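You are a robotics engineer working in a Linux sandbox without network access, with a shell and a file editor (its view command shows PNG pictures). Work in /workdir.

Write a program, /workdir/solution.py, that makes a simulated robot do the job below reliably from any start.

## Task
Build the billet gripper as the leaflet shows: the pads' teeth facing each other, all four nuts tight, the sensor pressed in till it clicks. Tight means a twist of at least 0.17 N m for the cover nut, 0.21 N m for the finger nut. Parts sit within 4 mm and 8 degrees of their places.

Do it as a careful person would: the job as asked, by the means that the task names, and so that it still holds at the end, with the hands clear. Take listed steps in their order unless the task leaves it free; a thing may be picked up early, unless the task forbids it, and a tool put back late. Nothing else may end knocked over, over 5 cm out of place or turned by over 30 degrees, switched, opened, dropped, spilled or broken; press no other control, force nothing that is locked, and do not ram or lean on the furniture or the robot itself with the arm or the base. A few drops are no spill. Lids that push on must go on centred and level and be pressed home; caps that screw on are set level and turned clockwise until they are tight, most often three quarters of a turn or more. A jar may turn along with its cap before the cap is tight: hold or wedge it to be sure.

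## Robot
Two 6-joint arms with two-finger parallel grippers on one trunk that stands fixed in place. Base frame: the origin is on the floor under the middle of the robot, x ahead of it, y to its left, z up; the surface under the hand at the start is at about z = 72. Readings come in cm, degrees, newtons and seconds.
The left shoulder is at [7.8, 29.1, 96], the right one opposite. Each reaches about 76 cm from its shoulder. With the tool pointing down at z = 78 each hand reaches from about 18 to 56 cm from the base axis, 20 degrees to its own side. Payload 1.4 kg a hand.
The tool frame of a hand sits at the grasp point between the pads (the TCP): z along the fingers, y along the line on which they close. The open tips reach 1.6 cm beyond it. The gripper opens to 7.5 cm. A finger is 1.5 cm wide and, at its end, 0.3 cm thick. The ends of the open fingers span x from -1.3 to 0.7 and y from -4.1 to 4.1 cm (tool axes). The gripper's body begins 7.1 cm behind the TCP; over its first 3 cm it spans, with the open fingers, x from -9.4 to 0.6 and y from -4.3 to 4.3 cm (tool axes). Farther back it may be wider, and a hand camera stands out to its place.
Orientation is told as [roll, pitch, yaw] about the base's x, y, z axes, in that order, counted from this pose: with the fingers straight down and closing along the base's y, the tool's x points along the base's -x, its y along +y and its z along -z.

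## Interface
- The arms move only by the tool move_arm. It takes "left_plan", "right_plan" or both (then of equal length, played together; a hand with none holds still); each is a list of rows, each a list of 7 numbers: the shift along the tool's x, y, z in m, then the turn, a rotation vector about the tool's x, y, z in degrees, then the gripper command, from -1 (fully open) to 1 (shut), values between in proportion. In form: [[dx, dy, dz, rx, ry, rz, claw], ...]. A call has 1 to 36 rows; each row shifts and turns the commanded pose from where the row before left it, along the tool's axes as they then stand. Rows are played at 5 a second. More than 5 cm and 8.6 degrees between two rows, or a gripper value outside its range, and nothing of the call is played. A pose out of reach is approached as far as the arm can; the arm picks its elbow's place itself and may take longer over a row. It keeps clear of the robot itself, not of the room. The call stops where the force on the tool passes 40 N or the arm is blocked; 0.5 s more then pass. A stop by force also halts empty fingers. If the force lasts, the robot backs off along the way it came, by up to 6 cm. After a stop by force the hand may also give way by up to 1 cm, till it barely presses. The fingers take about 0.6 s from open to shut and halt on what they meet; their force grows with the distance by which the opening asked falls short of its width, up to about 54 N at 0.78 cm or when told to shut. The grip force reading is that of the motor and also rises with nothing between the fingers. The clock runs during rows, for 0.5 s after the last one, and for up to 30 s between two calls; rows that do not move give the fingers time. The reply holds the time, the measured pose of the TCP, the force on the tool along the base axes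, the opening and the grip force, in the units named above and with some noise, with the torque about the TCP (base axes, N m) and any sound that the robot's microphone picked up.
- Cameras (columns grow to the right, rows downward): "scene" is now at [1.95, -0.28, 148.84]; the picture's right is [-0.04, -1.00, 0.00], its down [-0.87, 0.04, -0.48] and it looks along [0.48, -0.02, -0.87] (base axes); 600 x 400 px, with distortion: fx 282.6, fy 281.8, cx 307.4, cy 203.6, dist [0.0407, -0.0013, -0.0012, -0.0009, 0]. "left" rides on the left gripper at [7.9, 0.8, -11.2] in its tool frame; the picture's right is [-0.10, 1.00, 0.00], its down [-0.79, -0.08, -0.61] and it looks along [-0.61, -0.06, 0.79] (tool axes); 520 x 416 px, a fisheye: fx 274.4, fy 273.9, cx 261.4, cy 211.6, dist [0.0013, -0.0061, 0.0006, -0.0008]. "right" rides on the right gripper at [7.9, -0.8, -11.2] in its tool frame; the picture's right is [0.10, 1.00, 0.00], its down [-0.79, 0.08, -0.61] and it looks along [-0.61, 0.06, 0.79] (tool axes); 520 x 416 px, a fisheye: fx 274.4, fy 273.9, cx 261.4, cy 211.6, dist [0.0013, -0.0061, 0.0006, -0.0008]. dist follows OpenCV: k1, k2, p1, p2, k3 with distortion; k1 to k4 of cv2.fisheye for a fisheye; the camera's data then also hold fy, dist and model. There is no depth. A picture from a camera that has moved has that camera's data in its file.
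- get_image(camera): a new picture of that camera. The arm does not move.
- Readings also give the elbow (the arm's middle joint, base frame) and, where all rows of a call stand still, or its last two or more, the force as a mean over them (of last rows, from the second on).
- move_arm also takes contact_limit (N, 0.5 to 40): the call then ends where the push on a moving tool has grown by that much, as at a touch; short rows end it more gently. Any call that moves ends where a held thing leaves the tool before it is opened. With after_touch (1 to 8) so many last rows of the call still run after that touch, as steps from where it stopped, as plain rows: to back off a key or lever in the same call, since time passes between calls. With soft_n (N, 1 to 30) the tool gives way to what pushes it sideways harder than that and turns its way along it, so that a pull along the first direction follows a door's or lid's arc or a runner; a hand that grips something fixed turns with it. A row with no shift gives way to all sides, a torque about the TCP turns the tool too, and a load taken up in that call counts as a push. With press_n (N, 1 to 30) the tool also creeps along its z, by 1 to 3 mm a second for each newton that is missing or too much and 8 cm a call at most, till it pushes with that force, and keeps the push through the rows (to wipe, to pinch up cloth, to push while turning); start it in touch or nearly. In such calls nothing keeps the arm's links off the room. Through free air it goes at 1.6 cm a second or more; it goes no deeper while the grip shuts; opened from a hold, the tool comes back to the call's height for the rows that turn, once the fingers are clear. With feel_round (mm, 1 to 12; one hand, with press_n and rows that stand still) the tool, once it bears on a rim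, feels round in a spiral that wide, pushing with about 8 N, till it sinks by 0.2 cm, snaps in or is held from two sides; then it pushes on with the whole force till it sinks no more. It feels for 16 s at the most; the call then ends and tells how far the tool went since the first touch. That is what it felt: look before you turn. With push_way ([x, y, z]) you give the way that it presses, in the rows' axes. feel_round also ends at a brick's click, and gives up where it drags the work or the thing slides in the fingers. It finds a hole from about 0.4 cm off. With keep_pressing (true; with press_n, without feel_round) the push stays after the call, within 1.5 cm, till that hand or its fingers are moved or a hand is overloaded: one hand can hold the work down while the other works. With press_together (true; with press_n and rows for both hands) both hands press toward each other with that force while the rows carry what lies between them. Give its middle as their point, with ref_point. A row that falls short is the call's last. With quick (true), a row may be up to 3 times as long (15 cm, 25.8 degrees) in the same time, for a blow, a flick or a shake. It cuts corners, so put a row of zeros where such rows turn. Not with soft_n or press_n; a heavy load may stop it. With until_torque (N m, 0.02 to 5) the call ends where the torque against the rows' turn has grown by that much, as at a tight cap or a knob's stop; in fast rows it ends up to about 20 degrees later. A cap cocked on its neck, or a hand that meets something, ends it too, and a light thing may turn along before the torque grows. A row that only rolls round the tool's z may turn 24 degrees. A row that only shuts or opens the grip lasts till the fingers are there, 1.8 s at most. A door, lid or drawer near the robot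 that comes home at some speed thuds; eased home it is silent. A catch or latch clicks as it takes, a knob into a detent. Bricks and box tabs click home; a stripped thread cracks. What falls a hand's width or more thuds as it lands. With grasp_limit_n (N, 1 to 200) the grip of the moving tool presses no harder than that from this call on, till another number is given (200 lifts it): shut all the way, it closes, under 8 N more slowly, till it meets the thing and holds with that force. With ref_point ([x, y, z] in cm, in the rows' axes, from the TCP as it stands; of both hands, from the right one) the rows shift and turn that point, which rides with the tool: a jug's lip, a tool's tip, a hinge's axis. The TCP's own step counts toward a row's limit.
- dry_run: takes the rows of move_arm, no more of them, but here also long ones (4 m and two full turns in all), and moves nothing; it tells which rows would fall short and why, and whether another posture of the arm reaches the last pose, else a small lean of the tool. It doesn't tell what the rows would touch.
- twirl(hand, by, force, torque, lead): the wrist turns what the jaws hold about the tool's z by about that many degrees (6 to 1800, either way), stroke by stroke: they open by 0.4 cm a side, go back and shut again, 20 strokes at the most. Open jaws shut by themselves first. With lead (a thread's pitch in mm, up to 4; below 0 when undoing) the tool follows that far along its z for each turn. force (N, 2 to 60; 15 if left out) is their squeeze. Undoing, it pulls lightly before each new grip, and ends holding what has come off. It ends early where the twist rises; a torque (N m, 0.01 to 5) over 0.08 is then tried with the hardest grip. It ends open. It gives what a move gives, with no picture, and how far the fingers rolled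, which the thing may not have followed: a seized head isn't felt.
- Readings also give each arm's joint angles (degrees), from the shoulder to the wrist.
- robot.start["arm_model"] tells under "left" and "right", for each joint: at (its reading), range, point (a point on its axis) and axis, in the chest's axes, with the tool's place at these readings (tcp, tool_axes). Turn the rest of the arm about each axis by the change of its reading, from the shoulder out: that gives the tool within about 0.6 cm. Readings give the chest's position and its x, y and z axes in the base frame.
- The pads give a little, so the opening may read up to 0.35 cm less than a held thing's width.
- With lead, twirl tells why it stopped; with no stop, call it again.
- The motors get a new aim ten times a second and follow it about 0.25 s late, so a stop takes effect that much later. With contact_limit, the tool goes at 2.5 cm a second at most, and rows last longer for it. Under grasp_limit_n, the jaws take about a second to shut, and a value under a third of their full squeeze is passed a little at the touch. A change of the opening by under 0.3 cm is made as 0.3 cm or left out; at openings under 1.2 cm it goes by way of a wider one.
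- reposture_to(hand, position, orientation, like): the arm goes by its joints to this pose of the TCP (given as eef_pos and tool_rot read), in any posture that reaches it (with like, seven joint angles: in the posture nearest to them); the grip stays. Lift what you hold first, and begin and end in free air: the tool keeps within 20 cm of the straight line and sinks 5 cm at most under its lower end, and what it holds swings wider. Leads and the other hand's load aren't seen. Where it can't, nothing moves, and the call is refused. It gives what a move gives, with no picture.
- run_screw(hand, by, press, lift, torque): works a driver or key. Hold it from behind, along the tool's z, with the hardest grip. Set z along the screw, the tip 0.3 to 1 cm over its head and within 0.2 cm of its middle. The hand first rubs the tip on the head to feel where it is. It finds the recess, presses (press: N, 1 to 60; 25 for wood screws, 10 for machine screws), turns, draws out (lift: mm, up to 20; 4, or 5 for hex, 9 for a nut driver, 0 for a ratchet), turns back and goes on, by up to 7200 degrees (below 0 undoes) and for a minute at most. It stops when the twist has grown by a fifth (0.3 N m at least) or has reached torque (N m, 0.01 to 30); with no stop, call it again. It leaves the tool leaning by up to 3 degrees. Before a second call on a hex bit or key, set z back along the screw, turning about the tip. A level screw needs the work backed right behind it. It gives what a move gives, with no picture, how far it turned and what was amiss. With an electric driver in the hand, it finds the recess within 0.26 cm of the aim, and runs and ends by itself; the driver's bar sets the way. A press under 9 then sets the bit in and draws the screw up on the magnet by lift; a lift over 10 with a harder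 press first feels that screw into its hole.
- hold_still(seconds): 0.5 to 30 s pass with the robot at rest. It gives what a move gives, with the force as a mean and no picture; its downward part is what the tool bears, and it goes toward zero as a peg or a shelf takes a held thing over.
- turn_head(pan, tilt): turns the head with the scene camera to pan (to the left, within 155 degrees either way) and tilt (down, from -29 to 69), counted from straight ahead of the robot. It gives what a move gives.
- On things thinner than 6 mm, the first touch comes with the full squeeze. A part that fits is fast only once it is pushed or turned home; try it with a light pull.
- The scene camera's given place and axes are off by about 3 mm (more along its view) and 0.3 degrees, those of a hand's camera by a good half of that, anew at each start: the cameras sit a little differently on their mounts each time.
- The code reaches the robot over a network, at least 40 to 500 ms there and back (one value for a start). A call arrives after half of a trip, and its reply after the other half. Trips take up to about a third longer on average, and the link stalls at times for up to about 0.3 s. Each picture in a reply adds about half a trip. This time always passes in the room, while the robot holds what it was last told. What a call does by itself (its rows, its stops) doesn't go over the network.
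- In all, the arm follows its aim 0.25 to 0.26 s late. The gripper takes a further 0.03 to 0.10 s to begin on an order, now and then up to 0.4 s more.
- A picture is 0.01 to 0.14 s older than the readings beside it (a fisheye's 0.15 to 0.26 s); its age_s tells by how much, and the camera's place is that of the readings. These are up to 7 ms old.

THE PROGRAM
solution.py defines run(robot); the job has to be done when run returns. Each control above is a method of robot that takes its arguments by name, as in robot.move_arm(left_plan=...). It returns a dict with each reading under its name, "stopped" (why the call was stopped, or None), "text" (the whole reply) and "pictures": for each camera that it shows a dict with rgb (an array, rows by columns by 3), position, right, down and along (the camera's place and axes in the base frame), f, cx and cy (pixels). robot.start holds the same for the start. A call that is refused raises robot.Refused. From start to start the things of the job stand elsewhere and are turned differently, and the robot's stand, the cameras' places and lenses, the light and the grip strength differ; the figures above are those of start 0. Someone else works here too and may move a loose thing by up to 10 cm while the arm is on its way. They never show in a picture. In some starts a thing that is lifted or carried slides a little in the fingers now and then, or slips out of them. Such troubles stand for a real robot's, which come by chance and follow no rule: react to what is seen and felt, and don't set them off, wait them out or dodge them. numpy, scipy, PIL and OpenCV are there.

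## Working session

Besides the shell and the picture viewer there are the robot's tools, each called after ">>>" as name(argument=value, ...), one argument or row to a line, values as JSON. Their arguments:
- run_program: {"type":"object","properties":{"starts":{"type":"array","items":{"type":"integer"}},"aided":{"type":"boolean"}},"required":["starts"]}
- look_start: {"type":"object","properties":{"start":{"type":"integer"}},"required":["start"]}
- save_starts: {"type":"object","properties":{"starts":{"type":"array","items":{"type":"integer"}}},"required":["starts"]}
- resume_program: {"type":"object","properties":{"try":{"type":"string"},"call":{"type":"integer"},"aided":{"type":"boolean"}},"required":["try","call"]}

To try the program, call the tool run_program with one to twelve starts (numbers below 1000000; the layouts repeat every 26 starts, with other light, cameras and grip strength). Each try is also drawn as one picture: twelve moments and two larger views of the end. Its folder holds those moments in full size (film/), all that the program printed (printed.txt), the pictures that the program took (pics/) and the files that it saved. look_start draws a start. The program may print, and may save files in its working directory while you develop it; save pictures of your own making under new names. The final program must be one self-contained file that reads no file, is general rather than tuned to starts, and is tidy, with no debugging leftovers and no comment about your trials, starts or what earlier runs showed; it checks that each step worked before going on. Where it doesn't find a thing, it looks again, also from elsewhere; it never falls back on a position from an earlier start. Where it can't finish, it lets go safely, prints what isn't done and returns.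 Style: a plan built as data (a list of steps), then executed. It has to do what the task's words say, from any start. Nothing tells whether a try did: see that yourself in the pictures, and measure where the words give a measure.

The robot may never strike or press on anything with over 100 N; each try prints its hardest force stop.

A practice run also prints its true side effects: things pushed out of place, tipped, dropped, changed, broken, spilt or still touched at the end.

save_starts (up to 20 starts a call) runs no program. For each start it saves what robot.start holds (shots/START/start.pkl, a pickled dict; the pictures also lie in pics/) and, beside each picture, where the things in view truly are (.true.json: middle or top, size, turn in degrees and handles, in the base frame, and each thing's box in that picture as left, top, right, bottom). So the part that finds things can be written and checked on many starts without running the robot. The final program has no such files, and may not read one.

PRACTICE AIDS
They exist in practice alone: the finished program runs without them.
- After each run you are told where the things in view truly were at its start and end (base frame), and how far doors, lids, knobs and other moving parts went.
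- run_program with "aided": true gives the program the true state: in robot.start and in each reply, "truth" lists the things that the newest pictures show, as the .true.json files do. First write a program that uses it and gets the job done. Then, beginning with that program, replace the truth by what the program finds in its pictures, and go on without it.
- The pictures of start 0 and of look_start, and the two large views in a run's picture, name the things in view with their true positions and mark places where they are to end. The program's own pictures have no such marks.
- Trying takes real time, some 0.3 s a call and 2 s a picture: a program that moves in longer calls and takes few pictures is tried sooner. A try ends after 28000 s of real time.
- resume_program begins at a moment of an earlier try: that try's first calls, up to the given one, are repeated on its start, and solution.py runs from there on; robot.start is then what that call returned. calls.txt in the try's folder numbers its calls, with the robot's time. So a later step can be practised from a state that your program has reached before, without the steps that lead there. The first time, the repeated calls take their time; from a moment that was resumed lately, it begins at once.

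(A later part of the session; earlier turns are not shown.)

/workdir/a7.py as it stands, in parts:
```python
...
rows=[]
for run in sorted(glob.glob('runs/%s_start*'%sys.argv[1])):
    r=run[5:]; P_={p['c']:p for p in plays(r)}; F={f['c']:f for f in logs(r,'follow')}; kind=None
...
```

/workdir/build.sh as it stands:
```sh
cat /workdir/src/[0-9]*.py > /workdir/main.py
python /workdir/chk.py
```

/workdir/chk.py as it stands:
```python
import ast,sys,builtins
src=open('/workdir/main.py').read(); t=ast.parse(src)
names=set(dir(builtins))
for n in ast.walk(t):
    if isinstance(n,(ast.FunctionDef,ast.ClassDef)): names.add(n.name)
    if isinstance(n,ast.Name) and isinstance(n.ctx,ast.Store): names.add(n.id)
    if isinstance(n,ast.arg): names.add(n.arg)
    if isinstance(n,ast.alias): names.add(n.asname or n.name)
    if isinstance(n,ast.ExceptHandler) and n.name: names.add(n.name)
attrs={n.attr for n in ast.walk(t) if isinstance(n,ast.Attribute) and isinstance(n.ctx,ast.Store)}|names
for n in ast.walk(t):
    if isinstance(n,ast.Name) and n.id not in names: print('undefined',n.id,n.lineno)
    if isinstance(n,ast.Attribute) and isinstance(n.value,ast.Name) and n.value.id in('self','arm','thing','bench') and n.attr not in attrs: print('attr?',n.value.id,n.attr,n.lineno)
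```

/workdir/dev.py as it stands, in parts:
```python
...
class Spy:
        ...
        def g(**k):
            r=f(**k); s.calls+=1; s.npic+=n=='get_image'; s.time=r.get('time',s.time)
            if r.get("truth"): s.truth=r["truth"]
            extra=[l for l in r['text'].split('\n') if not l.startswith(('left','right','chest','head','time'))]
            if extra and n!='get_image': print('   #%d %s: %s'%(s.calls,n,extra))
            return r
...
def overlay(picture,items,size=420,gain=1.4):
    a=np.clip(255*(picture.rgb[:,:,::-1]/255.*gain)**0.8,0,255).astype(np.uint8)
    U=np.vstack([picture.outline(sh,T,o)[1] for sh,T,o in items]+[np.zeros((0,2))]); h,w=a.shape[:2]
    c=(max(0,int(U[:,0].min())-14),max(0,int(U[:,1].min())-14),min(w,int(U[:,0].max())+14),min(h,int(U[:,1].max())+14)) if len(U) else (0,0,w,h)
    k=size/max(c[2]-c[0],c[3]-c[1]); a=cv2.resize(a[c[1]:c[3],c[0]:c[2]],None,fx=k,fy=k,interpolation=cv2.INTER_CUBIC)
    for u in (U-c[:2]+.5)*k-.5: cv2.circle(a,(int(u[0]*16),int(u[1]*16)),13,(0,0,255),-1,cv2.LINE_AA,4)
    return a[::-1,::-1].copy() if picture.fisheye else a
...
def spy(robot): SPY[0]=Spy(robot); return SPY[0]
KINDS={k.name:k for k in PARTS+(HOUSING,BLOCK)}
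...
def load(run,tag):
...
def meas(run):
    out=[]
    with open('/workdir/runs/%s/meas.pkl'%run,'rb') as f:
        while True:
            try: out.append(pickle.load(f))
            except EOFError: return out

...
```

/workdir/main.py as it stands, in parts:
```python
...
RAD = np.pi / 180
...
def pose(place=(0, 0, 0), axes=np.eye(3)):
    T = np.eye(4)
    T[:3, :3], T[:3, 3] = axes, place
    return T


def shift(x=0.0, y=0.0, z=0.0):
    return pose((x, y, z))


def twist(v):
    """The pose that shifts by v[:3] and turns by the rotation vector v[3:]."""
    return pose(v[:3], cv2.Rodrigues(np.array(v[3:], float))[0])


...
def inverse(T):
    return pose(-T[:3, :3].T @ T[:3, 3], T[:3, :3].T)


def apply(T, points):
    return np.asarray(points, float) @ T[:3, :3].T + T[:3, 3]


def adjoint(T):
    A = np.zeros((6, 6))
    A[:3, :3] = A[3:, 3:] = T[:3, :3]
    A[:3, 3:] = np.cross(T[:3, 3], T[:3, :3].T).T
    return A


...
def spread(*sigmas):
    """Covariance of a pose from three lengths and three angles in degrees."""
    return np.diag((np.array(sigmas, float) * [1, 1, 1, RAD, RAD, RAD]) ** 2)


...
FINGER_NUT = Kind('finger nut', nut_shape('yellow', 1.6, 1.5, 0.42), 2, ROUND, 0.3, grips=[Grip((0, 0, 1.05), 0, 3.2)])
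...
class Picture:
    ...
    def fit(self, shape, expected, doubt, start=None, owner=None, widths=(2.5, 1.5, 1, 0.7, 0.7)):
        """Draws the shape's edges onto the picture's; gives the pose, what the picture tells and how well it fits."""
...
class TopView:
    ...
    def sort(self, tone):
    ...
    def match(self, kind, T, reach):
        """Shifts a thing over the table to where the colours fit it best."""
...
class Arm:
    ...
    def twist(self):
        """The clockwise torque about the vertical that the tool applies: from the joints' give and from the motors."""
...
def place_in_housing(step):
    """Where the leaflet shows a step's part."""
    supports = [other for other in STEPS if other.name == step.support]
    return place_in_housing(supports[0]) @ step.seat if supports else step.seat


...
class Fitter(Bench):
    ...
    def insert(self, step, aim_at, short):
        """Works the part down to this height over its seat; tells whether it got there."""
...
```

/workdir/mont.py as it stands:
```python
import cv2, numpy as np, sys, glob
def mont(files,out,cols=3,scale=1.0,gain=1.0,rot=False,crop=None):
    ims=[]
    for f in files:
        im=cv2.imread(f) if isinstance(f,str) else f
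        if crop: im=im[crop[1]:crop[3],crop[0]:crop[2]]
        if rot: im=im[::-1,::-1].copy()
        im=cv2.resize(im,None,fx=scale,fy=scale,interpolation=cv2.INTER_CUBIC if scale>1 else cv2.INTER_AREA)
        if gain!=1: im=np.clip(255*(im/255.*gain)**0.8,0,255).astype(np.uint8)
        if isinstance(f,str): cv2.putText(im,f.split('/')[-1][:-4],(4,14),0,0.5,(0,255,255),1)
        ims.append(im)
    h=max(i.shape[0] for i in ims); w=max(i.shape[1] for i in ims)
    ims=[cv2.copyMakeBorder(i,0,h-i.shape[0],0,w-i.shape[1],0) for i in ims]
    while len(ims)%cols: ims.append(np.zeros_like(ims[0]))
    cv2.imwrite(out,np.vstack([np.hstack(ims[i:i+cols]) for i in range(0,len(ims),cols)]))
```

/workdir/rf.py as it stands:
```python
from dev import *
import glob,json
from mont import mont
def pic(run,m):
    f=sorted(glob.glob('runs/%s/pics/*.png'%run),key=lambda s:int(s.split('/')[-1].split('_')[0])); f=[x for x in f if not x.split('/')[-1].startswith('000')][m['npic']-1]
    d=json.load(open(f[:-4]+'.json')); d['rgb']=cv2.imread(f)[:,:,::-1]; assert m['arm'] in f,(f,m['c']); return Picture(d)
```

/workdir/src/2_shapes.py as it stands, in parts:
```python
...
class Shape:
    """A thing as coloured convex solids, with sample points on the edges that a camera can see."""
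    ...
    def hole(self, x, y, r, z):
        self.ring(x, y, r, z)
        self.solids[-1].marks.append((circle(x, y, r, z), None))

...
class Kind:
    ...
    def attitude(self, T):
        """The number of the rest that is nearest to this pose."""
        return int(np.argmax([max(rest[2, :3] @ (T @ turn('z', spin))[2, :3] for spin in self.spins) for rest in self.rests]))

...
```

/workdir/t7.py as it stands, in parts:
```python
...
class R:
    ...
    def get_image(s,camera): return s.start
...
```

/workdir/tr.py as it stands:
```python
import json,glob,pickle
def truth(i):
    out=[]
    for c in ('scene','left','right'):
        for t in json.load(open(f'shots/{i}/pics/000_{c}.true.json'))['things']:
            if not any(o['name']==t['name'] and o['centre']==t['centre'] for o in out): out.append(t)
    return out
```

```bash
cd /workdir; python - <<'E'
import re,glob
out=[]
for f in sorted(glob.glob('runs/0[34]*_start*/log.txt')+glob.glob('runs/03[4-9]_start*/printed.txt')):
    for l in open(f):
        m=re.match(r'#\d+ carry (.*?) (left|right)',l)
        if m: kind=m.group(1)
        m=re.match(r'#\d+ stroke [-\d.]+ \[ *(-?\d+) +(-?\d+)\] (-?\d+)',l)
        if m: st=tuple(map(int,m.groups()))
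        m=re.match(r'#\d+ tap .*\[([^\[]*)\]$',l.strip())
        if m: tap=float(m.group(1).split()[2])
        m=re.match(r'#\d+ (turned|pulled) \[(.*)\]',l)
        if m:
            z=float(m.group(2).split()[2])
            if m.group(1)=='turned': t=z
            else: out.append((kind,st[0]-st[1],'tap %.2f turned %.2f rise %.2f'%(tap,t,z-t),f[5:15]))
for o in sorted(out): print(*o)
E
```

```text
cover nut 90 tap 0.59 turned 0.61 rise 0.03 037_start4
cover nut 100 tap 0.61 turned 0.63 rise 0.03 041_start3
cover nut 105 tap 0.60 turned 0.52 rise 0.12 041_start9
cover nut 110 tap 0.80 turned 0.81 rise -0.03 041_start6
cover nut 125 tap 0.74 turned 0.60 rise 0.08 041_start2
cover nut 135 tap 0.63 turned 0.54 rise 0.07 037_start4
cover nut 135 tap 0.74 turned 0.52 rise 0.05 041_start9
cover nut 150 tap 0.65 turned 0.51 rise 0.07 041_start7
cover nut 155 tap 0.69 turned 0.66 rise 0.04 041_start1
cover nut 160 tap 0.57 turned 0.36 rise 0.18 041_start3
cover nut 165 tap 0.57 turned 0.68 rise 0.05 041_start1
cover nut 170 tap 0.67 turned 0.64 rise -0.07 041_start7
cover nut 185 tap 0.56 turned 0.40 rise 0.10 041_start5
cover nut 210 tap 0.48 turned 0.24 rise 0.06 041_start6
cover nut 215 tap 0.58 turned 0.51 rise 0.01 041_start2
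cover nut 215 tap 0.62 turned 0.43 rise 0.09 041_start1
cover nut 215 tap 0.62 turned 0.53 rise 0.06 037_start2
cover nut 215 tap 0.63 turned 0.60 rise -0.04 041_start1
cover nut 220 tap 0.54 turned 0.45 rise 0.07 041_start1
cover nut 220 tap 0.65 turned 0.55 rise 0.09 041_start1
finger nut 85 tap 0.80 turned 0.75 rise 0.07 037_start4
finger nut 110 tap 0.74 turned 0.19 rise 2.13 041_start3
finger nut 110 tap 0.77 turned 0.20 rise 1.74 041_start3
finger nut 115 tap 0.73 turned 0.65 rise 1.24 041_start3
finger nut 115 tap 0.75 turned 0.66 rise 0.84 041_start3
finger nut 115 tap 0.77 turned 0.69 rise 0.93 041_start3
finger nut 120 tap 0.24 turned 0.04 rise 0.77 041_start3
finger nut 120 tap 0.36 turned 0.11 rise 1.26 041_start3
finger nut 120 tap 0.71 turned 0.67 rise 0.02 037_start4
finger nut 125 tap 0.85 turned 0.86 rise 0.06 041_start1
finger nut 160 tap 0.84 turned 0.80 rise 0.03 041_start6
finger nut 170 tap 0.67 turned 0.63 rise 0.05 041_start1
finger nut 175 tap 0.83 turned 0.76 rise 0.07 041_start2
finger nut 210 tap 0.84 turned 0.72 rise 0.02 041_start6
finger nut 215 tap 0.85 turned 0.73 rise 0.09 041_start2
finger nut 220 tap 0.60 turned 0.59 rise 1.38 041_start1
finger nut 220 tap 0.61 turned 0.62 rise 1.21 041_start1
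finger nut 220 tap 0.62 turned 0.58 rise 1.42 041_start1
finger nut 220 tap 0.76 turned 0.66 rise 0.08 041_start1
finger nut 220 tap 0.78 turned 0.65 rise 0.07 041_start1
```

```bash
cd /workdir; awk '/== saved 9 /,/== saved 10 /' runs/041_start10/log.txt | cut -c1-150 | grep -vE "#[0-9]+ (stroke -?[0-9]+ |start)" | head -50;  awk '/== saved 8 /,/Trouble/' runs/041_start3/log.txt | cut -c1-150 | head -34
```

```text
== saved 9 at call 527 time 1123.1 real 563
   TRUE finger nut [48.6, -37.4, 81.9] 44.0 0
   TRUE finger nut [6.9, -62.4, 72.7] 44.0 0
  #546 r sees housing q0.72 n134 blur 1.3 surprise 4.0
#562 carry finger nut right -0.68 final Grip(point=(0, 0, 1.05), across=0, width=3.2, cost=0, skew=0, short=0) 15.03 14.84
#569 pick miss [ 0.07  0.08 -0.28 -0.11 -0.45  0.38]
#570 closed 3.02 3.2
  #572 r sees finger nut(held) q0.76 n80 blur 1.7 surprise 3.6
#572 stroke 13.53 [  90 -130] 55
#575 hover [-0.08 -0.12  2.27 -0.42  0.49  0.06]
#576 lower [ 0.02 -0.06  1.65 -0.27  0.01  0.19]
#577 own [ 0.05 -0.07  1.68 -0.32  0.1   0.2 ]
#582 tap [0. 0.] [-0.04 -0.01  0.21] [-0.1  -0.04  0.33] [-0.26  0.02  0.6   0.15  1.56  0.33]
#584 turned [  0.09  -0.09   0.59  -0.11   0.84 170.24]
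#585 pulled [  0.58  -0.3    1.97  -3.19   1.9  170.25]
#588 hover [-0.27 -0.07  2.24 -0.16  0.54 -0.03]
#589 lower [-0.08 -0.04  1.62 -0.01  0.22 -0.07]
#590 own [-0.07 -0.03  1.63 -0.03  0.24 -0.03]
#593 tap [0. 0.] [-0.01  0.03  0.09] [ 0.03 -0.01  0.12] [-0.13  0.05  0.61  0.41  0.9   0.12]
#595 turned [  0.    -0.26   0.62  -0.39   1.18 170.44]
#596 pulled [  0.43  -0.52   1.83  -3.06   2.16 170.31]
#599 hover [-0.22 -0.14  2.2  -0.29  0.4  -0.02]
#600 lower [-0.07 -0.12  1.7  -0.11 -0.07  0.05]
#601 own [-0.08 -0.1   1.7  -0.11 -0.01  0.09]
#604 tap [0. 0.] [-0.   -0.06  0.06] [ 0.05 -0.16  0.06] [-0.11 -0.1   0.62  0.27  0.74  0.06]
#606 turned [ -0.04  -0.15   0.58  -0.06   0.47 170.09]
#607 pulled [  0.53  -0.38   2.    -3.38   1.69 170.22]
Trouble: the right finger nut does not take the thread.
== saved t607 at call 607 time 1299.7 real 653
#622 carry finger nut right -0.68 final Grip(point=(0, 0, 1.05), across=0, width=3.2, cost=0, skew=0, short=0) 15.01 14.83
#629 pick miss [ 0.03  0.01  0.05 -0.13  0.32  0.07]
#630 closed 3.04 3.2
#632 stroke 15.47 [  90 -130] 50
#634 hover [-0.33 -0.15  2.2   0.21  0.15 -0.13]
#635 lower [-0.15 -0.06  1.57  0.13  0.31 -0.34]
#636 own [-0.1  -0.06  1.6   0.09  0.23 -0.27]
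#641 tap [0. 0.] [-0.02  0.03 -0.13] [ 0.07 -0.06 -0.29] [-0.03 -0.02  0.76  0.35  0.37 -0.29]
#643 turned [  -0.28   -0.32    0.66   -0.44   -0.7  -174.85]
#644 pulled [  -0.26   -0.27    0.74   -0.38   -0.87 -174.75]
#648 stroke right -10.0 100 -140 0.72
#691 stroke -47.52 0.88 3.06 0.09 [0.0, 0.12, 0.06] [ 0.07 -0.08 -0.03]
#692 stroke -62.52 0.82 3.06 0.07 [-0.04, 0.13, 0.07] [ 0.04 -0.11  0.02]
#693 stroke -77.52 0.77 3.06 0.12 [-0.03, -0.1, 0.11] [ 0.04 -0.11  0.02]
#694 stroke -92.52 0.72 3.06 0.1 [0.04, -0.02, 0.09] [-0.02 -0.12  0.01]
#695 stroke -107.52 0.67 3.06 0.12 [-0.03, -0.09, 0.07] [-0.03 -0.05  0.02]
#696 stroke -122.52 0.61 3.06 0.12 [-0.04, 0.01, 0.06] [-0.07 -0.09  0.01]
#697 stroke -137.52 0.56 3.06 0.1 [-0.03, 0.06, 0.08] [-0.05 -0.02  0.04]
#698 stroke -140.0 0.55 3.06 0.1 [-0.08, 0.03, 0.07] [0.01 0.04 0.04]
Done: right finger nut.
== saved 10 at call 711 time 1558.5 real 765
== saved 8 at call 698 time 1421.6 real 765
   TRUE gripper finger [51.9, 7.9, 80.4] -91.0 5
   TRUE gripper finger [51.8, 0.0, 80.3] -90.0 7
   #699 move_arm: ['stops so far: 1, the hardest at 40 N']
   #700 reposture_to: ['stops so far: 1, the hardest at 40 N']
   #701 move_arm: ['stops so far: 1, the hardest at 40 N']
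#702 carry finger nut left 0.94 final Grip(point=(0, 0, 1.05), across=0, width=3.2, cost=0, skew=0, short=0) 30.02 29.9
   #703 move_arm: ['stops so far: 1, the hardest at 40 N']
   #705 move_arm: ['stops so far: 1, the hardest at 40 N']
   #706 move_arm: ['stops so far: 1, the hardest at 40 N']
   #707 move_arm: ['stops so far: 1, the hardest at 40 N']
   #709 move_arm: ['stops so far: 1, the hardest at 40 N']
   #710 move_arm: ['stops so far: 1, the hardest at 40 N']
   #711 move_arm: ['stops so far: 1, the hardest at 40 N']
   #712 move_arm: ['stops so far: 1, the hardest at 40 N']
#712 pick miss [ 0.04  0.05 -0.42 -0.04 -0.07 -0.05]
   #713 move_arm: ['stops so far: 1, the hardest at 40 N']
#713 closed 3.06 3.2
   #714 move_arm: ['stops so far: 1, the hardest at 40 N']
  #715 l sees finger nut(held) q0.75 n87 blur 1.7 surprise 3.5
#715 stroke 29.29 [ 35 -80] 5
   #716 move_arm: ['stops so far: 1, the hardest at 40 N']
#717 hover [-0.15 -0.11  1.97  0.31  0.97 -0.05]
   #718 move_arm: ['stops so far: 1, the hardest at 40 N']
#718 lower [-0.37 -0.    1.07  0.24  0.87 -0.1 ]
#719 own [-0.39 -0.01  1.08  0.29  0.99 -0.11]
   #720 move_arm: ['stops so far: 1, the hardest at 40 N']
   #721 move_arm: ['stops so far: 1, the hardest at 40 N']
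   #722 move_arm: ['stops so far: 1, the hardest at 40 N']
   #723 move_arm: ['stops so far: 1, the hardest at 40 N']
   #724 move_arm: ['stops so far: 1, the hardest at 40 N']
   #725 move_arm: ['stops so far: 1, the hardest at 40 N']
   #726 move_arm: ['stops so far: 1, the hardest at 40 N']
   #727 move_arm: ['stops so far: 1, the hardest at 40 N']
```

```bash
cd /workdir; cat > t19.py <<'E'
from rf import *
ims=[]
for run,cs in (('041_start10',(572,577,590,632,636)),('041_start3',(715,719))):
    b=load(run,'t607' if '10' in run else '8')
    for m in meas(run):
        if m['kind']=='finger nut' and m['held'] and m['c'] in cs:
            p=pic(run,m); f=p.fit(FINGER_NUT.shape,m['T'],spread(.3,.3,.3,8,8,1)); a=b.arms[m['arm']=='right']; cam=a.mount@twist(b.knowledge.errors[a.slot][24:])
            T0,T1=cam@m['T'],cam@f.pose
            print(run,m['c'],'%.2f %.2f'%(m['quality'],f.quality),apply(T0,(0,0,1.05)),apply(T1,(0,0,1.05)),T0[:3,2]/RAD,T1[:3,2]/RAD)
            if m['c'] in (572,577,636,719): ims.append(overlay(p,[(FINGER_NUT.shape,m['T'],None)],330))
mont(ims,'v.png',cols=4)
E
sh build.sh; python t19.py
```

```text
041_start10 572 0.76 0.75 [0.3  0.01 0.77] [0.32 0.01 0.72] [-12.91  -0.13 -55.82] [-12.64  -0.28 -55.88]
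041_start10 577 0.78 0.74 [0.29 0.02 0.78] [0.31 0.02 0.75] [-13.99  -0.52 -55.56] [-14.29  -0.55 -55.48]
041_start10 590 0.77 0.74 [0.31 0.02 0.76] [0.33 0.02 0.72] [-13.99  -0.5  -55.56] [-14.32  -0.34 -55.48]
041_start10 632 0.77 0.72 [-0.25  0.03  1.2 ] [-0.3   0.04  1.29] [-15.44   0.55 -55.17] [-15.17   0.88 -55.24]
041_start10 636 0.73 0.70 [-0.21  0.02  1.13] [-0.28  0.02  1.22] [-15.16   0.33 -55.25] [-14.56   0.61 -55.41]
041_start3 715 0.75 0.76 [0.6  0.   0.52] [0.6  0.   0.51] [-27.76  -0.84 -50.11] [-27.66  -1.16 -50.17]
041_start3 719 0.66 0.66 [ 0.61 -0.    0.51] [0.64 0.   0.47] [-28.61  -0.73 -49.63] [-28.87  -1.01 -49.48]
```

View /workdir/v.png

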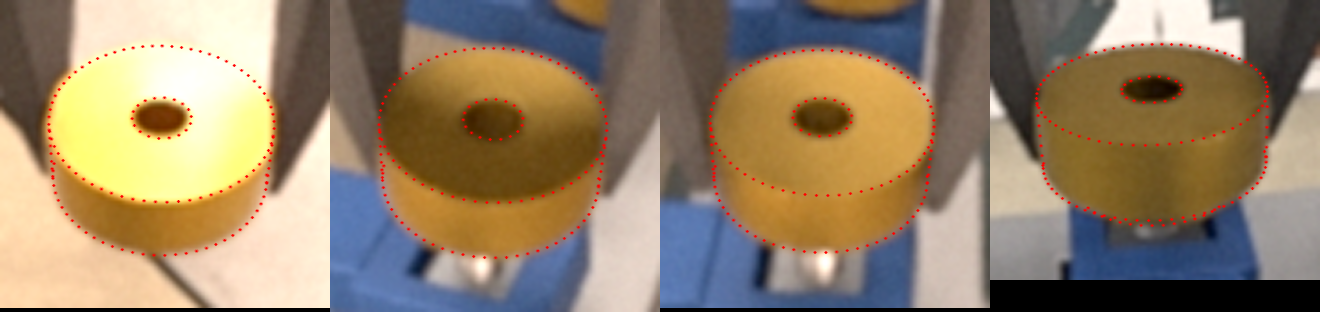

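```bash
cd /workdir; grep -E "^#[0-9]+ (tap|turned|pulled|hover)" runs/041_start3/log.txt | awk -F'[# ]' '$2>715 && $2<760' | cut -c1-130; cat > solution.py <<'E'
import sys; sys.path.insert(0,'/workdir')
from dev import *
def run(robot):
    robot=spy(robot)
    for c in ('left','right'): r=robot.get_image(camera=c); print([ (t['name'],t['centre'],t['tilt']) for t in r['truth'] if 'slider' in t['name'] or 'finger' in t['name']])
E
```

```text
#717 hover [-0.15 -0.11  1.97  0.31  0.97 -0.05]
#727 tap [0. 0.] [0.07 0.06 0.36] [-0.07  0.09  0.33] [-0.15  0.13  0.73  0.58  0.65  0.33]
#729 turned [  0.    -0.53   0.65  -0.85  -1.09 -80.16]
#730 pulled [  0.45  -0.45   1.89  -0.38  -2.04 -79.78]
#732 hover [-0.31  0.07  1.95 -0.02  1.13 -0.1 ]
#743 tap [0. 0.] [-0.01  0.03  0.28] [-0.02  0.04  0.23] [-0.09  0.07  0.75 -0.14  0.61  0.23]
#745 turned [  0.1   -0.6    0.66  -0.8   -1.27 -80.39]
#746 pulled [  0.28  -0.45   1.5   -0.76  -1.86 -80.21]
#748 hover [-0.34  0.11  1.82  0.3   0.88 -0.22]
#754 tap [0. 0.] [ 0.07 -0.01 -0.13] [-0.01 -0.04 -0.11] [-0.08 -0.01  0.77  0.19  0.71 -0.11]
#756 turned [  0.1   -0.52   0.69  -0.89  -1.39 -80.64]
#757 pulled [  0.4   -0.39   1.62  -0.43  -2.21 -80.5 ]
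```

>>> resume_program(
  try="041_start10",
  call=584,
  aided=true,
)

```text
start 10: the program ran to its end; ended at 1241 s after 2 calls; force stops 0; side effects: bg finger nut1 is still touched; picture: runs/044_start10/film.png
truly, at the start (base frame, cm): wedge piston middle [60.6, -38.4, 75.4], turned 41.0 degrees; cover plate middle [74.1, -22.0, 72.5], turned -20.0 degrees; jaw slider middle [42.2, -60.9, 74.8], turned 66.0 degrees; gripper finger middle [57.6, -6.9, 72.8], turned 87.0 degrees; toothed pad middle [15.9, -49.2, 72.8], turned 105.0 degrees; jaw slider middle [29.4, -50.7, 74.8], turned -46.0 degrees; gripper finger middle [53.7, -20.4, 72.8], turned -122.0 degrees; toothed pad middle [55.4, -50.1, 72.8], turned -52.0 degrees; cover nut middle [37.9, -55.0, 72.7], turned -150.0 degrees; finger nut middle [33.4, -22.6, 72.7], turned 18.0 degrees; cover nut middle [30.8, -34.7, 72.7], turned 82.0 degrees; finger nut middle [6.9, -62.4, 72.7], turned 44.0 degrees; jaw sensor middle [50.5, -54.6, 72.8], turned 53.0 degrees; short billet middle [-1.9, -72.3, 73.6], turned -132.0 degrees; short billet middle [7.3, -81.5, 73.6], turned 43.0 degrees; short billet middle [-7.9, -78.3, 73.6], turned -139.0 degrees
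truly, at the end (base frame, cm): wedge piston middle [45.9, -40.2, 78.2], turned 40.0 degrees; cover plate middle [45.9, -40.2, 79.1], turned 45.0 degrees; jaw slider middle [48.6, -37.4, 79.4], turned 44.0 degrees; gripper finger middle [40.1, -40.3, 80.3], turned -135.0 degrees; toothed pad middle [15.9, -49.2, 72.8], turned 105.0 degrees; jaw slider middle [43.0, -43.0, 79.4], turned 45.0 degrees; gripper finger middle [45.9, -34.6, 80.5], turned -136.0 degrees; toothed pad middle [55.4, -50.1, 72.8], turned -52.0 degrees; cover nut middle [51.9, -34.1, 80.3], turned -72.0 degrees; finger nut middle [48.6, -37.4, 81.9], turned 44.0 degrees; cover nut middle [39.7, -46.2, 80.3], turned 146.0 degrees; finger nut middle [43.4, -42.7, 83.0], turned 6.0 degrees; jaw sensor middle [50.5, -54.6, 72.8], turned 53.0 degrees; leaflet middle [67.1, -61.0, 85.3], turned -140.0 degrees
[('jaw slider', [48.6, -37.4, 79.4], 0), ('gripper finger', [40.1, -40.3, 80.3], 6), ('jaw slider', [43.0, -43.0, 79.4], 0), ('gripper finger', [45.9, -34.6, 80.5], 0), ('finger nut', [48.6, -37.4, 81.9], 0), ('finger nut', [43.4, -42.7, 83.0], 1)]
[('jaw slider', [48.6, -37.4, 79.4], 0), ('gripper finger', [40.1, -40.3, 80.3], 6), ('jaw slider', [43.0, -43.0, 79.4], 0), ('gripper finger', [45.9, -34.6, 80.5], 0), ('finger nut', [48.6, -37.4, 81.9], 0), ('finger nut', [43.4, -42.7, 83.0], 1)]
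```

```bash
cd /workdir; cat > t20.py <<'E'
from rf import *
from collections import defaultdict
R=defaultdict(list)
for run in sorted(glob.glob('runs/%s_start*'%sys.argv[1])):
    run=run[5:]; M=meas(run); Hs={m['c']:m for m in M if m['kind']=='housing' and m['quality']>.6 and m['told'][2,2]>0}; seen=set()
    ends={int(l.split()[5]):int(l.split()[2]) for l in open('runs/%s/log.txt'%run) if l.startswith('== saved') and l.split()[2].isdigit()}
    for m in M:
        if m['held'] or m['c'] not in ends or m['c'] not in Hs or m['kind']=='housing' or m['quality']<.45 or ends[m['c']]==0: continue
        s=STEPS[ends[m['c']]-1]; k=s.kind
        if k.name!=m['kind']: continue
        p=pic(run,m); hf=p.fit(HOUSING.shape,Hs[m['c']]['T'],spread(.1,.1,.1,.5,.5,.5)); h=Hs[m['c']]['T']
        E=h@place_in_housing(s); mid=apply(m['T'],k.middle); about=adjoint(inverse(m['T'])@pose(mid)); D=spread(.03,.03,.03,.7,.7,.7); D[:3,:3]+=np.outer(mid,mid)*.05**2
        p.screens=[(None,HOUSING.shape,h,0.05)]+[(None,o.kind.shape,h@place_in_housing(o),0.05) for o in STEPS[:STEPS.index(s)]]
        f=p.fit(k.shape,m['T'],about@D@about.T,widths=(2.5,1.5,1,1,.7,.7,.7))
        a,e=apply(f.pose,k.middle),apply(E,k.middle); off=apply(inverse(h),a)-apply(inverse(h),e); ray=inverse(h)[:3,:3]@e/np.linalg.norm(e)
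        R[k.name].append((100*(np.linalg.norm(a)/np.linalg.norm(e)-1),*(off-ray*(off@ray)),*(apply(inverse(h),mid)-apply(inverse(h),e)),f.quality))
for k,v in R.items():
    v=np.array(v); print(k,len(v),'depth%% median %.1f sd %.1f'%(np.median(v[:,0]),v[:,0].std()),'across',np.median(v[:,1:4],0),'filter',np.median(v[:,4:7],0),'q %.2f'%v[:,-1].mean(),np.sort(v[:,0]).round(1))
E
python t20.py 041
```

```text
piston 10 depth% median -2.7 sd 1.0 across [-0.05  0.03 -0.07] filter [-0.27  0.16  0.21] q 0.70 [-4.3 -3.8 -3.4 -3.  -2.7 -2.7 -2.2 -1.7 -1.7 -0.7]
slider 20 depth% median -1.3 sd 1.6 across [-0.04 -0.02 -0.06] filter [-0.22 -0.03  0.07] q 0.62 [-2.2 -2.2 -2.  -1.8 -1.8 -1.6 -1.6 -1.5 -1.5 -1.3 -1.3 -1.3 -1.1 -1.  -0.9 -0.8 -0.7  1.2  3.5  3.8]
cover 8 depth% median 0.2 sd 0.7 across [ 0.03  0.   -0.03] filter [ 0.03 -0.05 -0.03] q 0.76 [-0.9 -0.3 -0.2  0.2  0.3  0.5  1.   1.3]
cover nut 16 depth% median 3.0 sd 0.5 across [ 0.   -0.   -0.01] filter [ 0.16 -0.07 -0.39] q 0.67 [2.1 2.1 2.6 2.6 2.7 2.8 2.8 3.  3.  3.1 3.1 3.2 3.2 3.3 3.4 4.1]
finger 15 depth% median -0.2 sd 0.5 across [-0.12 -0.   -0.1 ] filter [-0.14 -0.01 -0.08] q 0.72 [-1.  -0.9 -0.8 -0.5 -0.5 -0.3 -0.2 -0.2 -0.1 -0.1 -0.1  0.1  0.1  0.3  1.1]
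finger nut 7 depth% median 1.8 sd 0.5 across [0.02 0.02 0.01] filter [ 0.01  0.08 -0.25] q 0.73 [1.  1.6 1.8 1.8 2.  2.3 2.8]
pad 7 depth% median -0.3 sd 0.2 across [-0.06  0.08 -0.06] filter [-0.09  0.08 -0.05] q 0.77 [-0.6 -0.6 -0.5 -0.3 -0.2 -0.1 -0.1]
sensor 3 depth% median 0.5 sd 0.3 across [-0.07 -0.02 -0.06] filter [ 0.01  0.02 -0.18] q 0.66 [0.4 0.5 1. ]
```

```bash
cd /workdir; cat > t21.py <<'E'
from rf import *
from collections import defaultdict
def data():
  R=defaultdict(list)
  for run in sorted(glob.glob('runs/041_start*')+glob.glob('runs/037_start*')):
    run=run[5:]; M=meas(run); Hs={m['c']:m for m in M if m['kind']=='housing' and m['quality']>.62}; seen=set()
    for m in M:
        if m['held'] or m['c'] not in Hs or m['kind']=='housing' or m['quality']<.5 or m['c'] in seen: continue
        k=KINDS[m['kind']]; h=Hs[m['c']]['T']; w=inverse(h)@m['T']; mid=apply(w,k.middle)
        if mid[2]>4.5 or np.linalg.norm(mid)>24 or k.attitude(w): continue
        cov=np.linalg.inv(Hs[m['c']]['told']+1e-6*np.eye(6)); g=np.r_[0,0,1,mid[1],-mid[0],0]
        if np.sqrt(g@cov@g)>.06: continue
        seen.add(m['c']); R[k.name].append((run,m,h))
  return R
def depth(k,shape,p,m,h):
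    mid=apply(m['T'],k.middle); about=adjoint(inverse(m['T'])@pose(mid)); D=spread(.03,.03,.03,.7,.7,.7); D[:3,:3]+=np.outer(mid,mid)*.05**2
    f=p.fit(shape,m['T'],about@D@about.T,widths=(2.5,1.5,1,1,.7,.7,.7)); a=apply(inverse(h)@f.pose,k.middle); eye=inverse(h)[:3,3]; z=apply(k.rests[0],k.middle)[2]
    return 100*((eye[2]-a[2])/(eye[2]-z)-1),f.quality
if __name__=='__main__':
  for n,L in data().items():
    k=KINDS[n]; v=np.array([depth(k,k.shape,pic(r,m),m,h) for r,m,h in L]); print(n,len(v),'depth%% median %.1f sd %.1f q %.2f'%(np.median(v[:,0]),v[:,0].std(),v[:,1].mean()),np.percentile(v[:,0],[10,25,75,90]).round(1))
E
python t21.py; python - <<'E'
from tr import truth
print({t['name']:t['size'] for t in truth(1)})
E
```

```text
piston 39 depth% median -0.7 sd 0.7 q 0.68 [-1.4 -1.  -0.4  0.3]
slider 45 depth% median 1.6 sd 0.9 q 0.65 [0.6 1.  2.2 2.7]
cover nut 25 depth% median 4.1 sd 1.1 q 0.71 [3.  3.6 4.7 5.2]
sensor 7 depth% median 4.0 sd 0.4 q 0.66 [3.4 3.5 4.2 4.4]
finger 20 depth% median 1.4 sd 1.0 q 0.72 [-0.2  0.6  1.7  2.2]
finger nut 24 depth% median 3.2 sd 1.4 q 0.71 [2.7 2.8 4.2 6.2]
pad 17 depth% median 1.7 sd 0.8 q 0.78 [0.7 1.  2.5 2.8]
{'wedge piston': [2.5, 2.5, 6.8], 'cover plate': [20.0, 5.6, 1.0], 'jaw slider': [4.9, 2.5, 5.6], 'gripper finger': [2.8, 11.1, 1.7], 'toothed pad': [3.0, 3.4, 1.6], 'cover nut': [2.4, 2.4, 1.4], 'finger nut': [3.2, 3.2, 1.5], 'jaw sensor': [1.7, 1.7, 5.1]}
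```

```bash
cd /workdir; cat > t22.py <<'E'
from t21 import *
R=data()
def nut(colour,r,h,bore,rb,hb):
    s=Shape(); s.rod(colour,r,hb,h); s.hole(0,0,bore,h); s.rod(colour,rb,0,hb,rims='foot'); return s
def piston(r0,r1,top):
    s=Shape(); s.rod('yellow',r0,0,1.5); s.rod('yellow',r0,1.5,3.5,taper=r0-r1,rims=''); s.rod('yellow',r1,3.5,top-.18,rims=''); s.rod('yellow',r1,top-.18,top,taper=.1,rims='top'); return s
def sensor(k,l):
    s=Shape(.12); c=2.55*(1-l)
    for col,r,a,b in (('green',.6,0,1.76),('grey',.85,1.76,2.14),('green',.71,2.14,4.36),('grey',.47,4.36,5.1)): s.rod(col,r-k,c+a*l,c+b*l)
    return s
for n,shapes in (('cover nut',[(nut,'dark',r,h,.33,.72*r,.38) for r,h in ((1.2,1.4),(1.16,1.4),(1.16,1.37),(1.14,1.4))]),('finger nut',[(nut,'yellow',r,h,.42,.72*r,.36) for r,h in ((1.6,1.5),(1.56,1.5),(1.56,1.47))]),
   ('piston',[(piston,*a) for a in ((1.22,.55,6.8),(1.25,.55,6.8),(1.25,.58,6.8),(1.25,.6,6.8),(1.22,.58,6.8))]),('sensor',[(sensor,*a) for a in ((0,1),(.02,1),(.04,1),(0,.98),(.02,.98))])):
    L=[(pic(r,m),m,(h@shift(z=-.1))) for r,m,h in R[n][::1+len(R[n])//20]]
    for f,*a in shapes:
        sh=f(*a); v=np.array([depth(KINDS[n],sh,*x) for x in L]); print(n,a,'depth%% median %.1f sd %.1f q %.3f'%(np.median(v[:,0]),v[:,0].std(),v[:,1].mean()))
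for n in ('slider','finger','pad'):
    k=KINDS[n]; v=np.array([(depth(k,k.shape,pic(r,m),m,h@shift(z=-.1))[0],*apply(inverse(h)@m['T'],k.middle)[:2],*inverse(h)[:3,3]) for r,m,h in R[n]]); print(n,np.median(v[:,0]),'eye h',v[:,5].mean(),'corr',np.corrcoef(v.T)[0].round(1))
E
python t22.py
```

```text
cover nut ['dark', 1.2, 1.4, 0.33, 0.864, 0.38] depth% median 3.0 sd 0.9 q 0.703
cover nut ['dark', 1.16, 1.4, 0.33, 0.8351999999999999, 0.38] depth% median 0.4 sd 1.0 q 0.703
cover nut ['dark', 1.16, 1.37, 0.33, 0.8351999999999999, 0.38] depth% median -0.2 sd 0.9 q 0.703
cover nut ['dark', 1.14, 1.4, 0.33, 0.8207999999999999, 0.38] depth% median -1.0 sd 1.1 q 0.700
finger nut ['yellow', 1.6, 1.5, 0.42, 1.152, 0.36] depth% median 2.5 sd 1.4 q 0.714
finger nut ['yellow', 1.56, 1.5, 0.42, 1.1232, 0.36] depth% median 0.3 sd 1.3 q 0.710
finger nut ['yellow', 1.56, 1.47, 0.42, 1.1232, 0.36] depth% median -0.1 sd 1.3 q 0.713
piston [1.22, 0.55, 6.8] depth% median -1.4 sd 0.6 q 0.682
piston [1.25, 0.55, 6.8] depth% median -0.2 sd 0.5 q 0.681
piston [1.25, 0.58, 6.8] depth% median 0.8 sd 0.5 q 0.691
piston [1.25, 0.6, 6.8] depth% median 1.7 sd 0.5 q 0.687
piston [1.22, 0.58, 6.8] depth% median -0.3 sd 0.6 q 0.683
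sensor [0, 1] depth% median 3.1 sd 0.3 q 0.660
sensor [0.02, 1] depth% median 1.7 sd 0.1 q 0.658
sensor [0.04, 1] depth% median 0.1 sd 0.5 q 0.648
sensor [0, 0.98] depth% median 2.2 sd 0.5 q 0.655
sensor [0.02, 0.98] depth% median 0.7 sd 0.2 q 0.659
slider 0.6574564256309756 eye h 15.142095857792178 corr [1.  0.3 0.1 0.2 0.1 0. ]
finger 0.6908561044755901 eye h 14.910292708139565 corr [ 1.   0.4 -0.   0.3  0.1  0.2]
pad 0.6070320036955845 eye h 12.943351149561611 corr [ 1.   0.4 -0.2  0.5 -0.6 -0.3]
```

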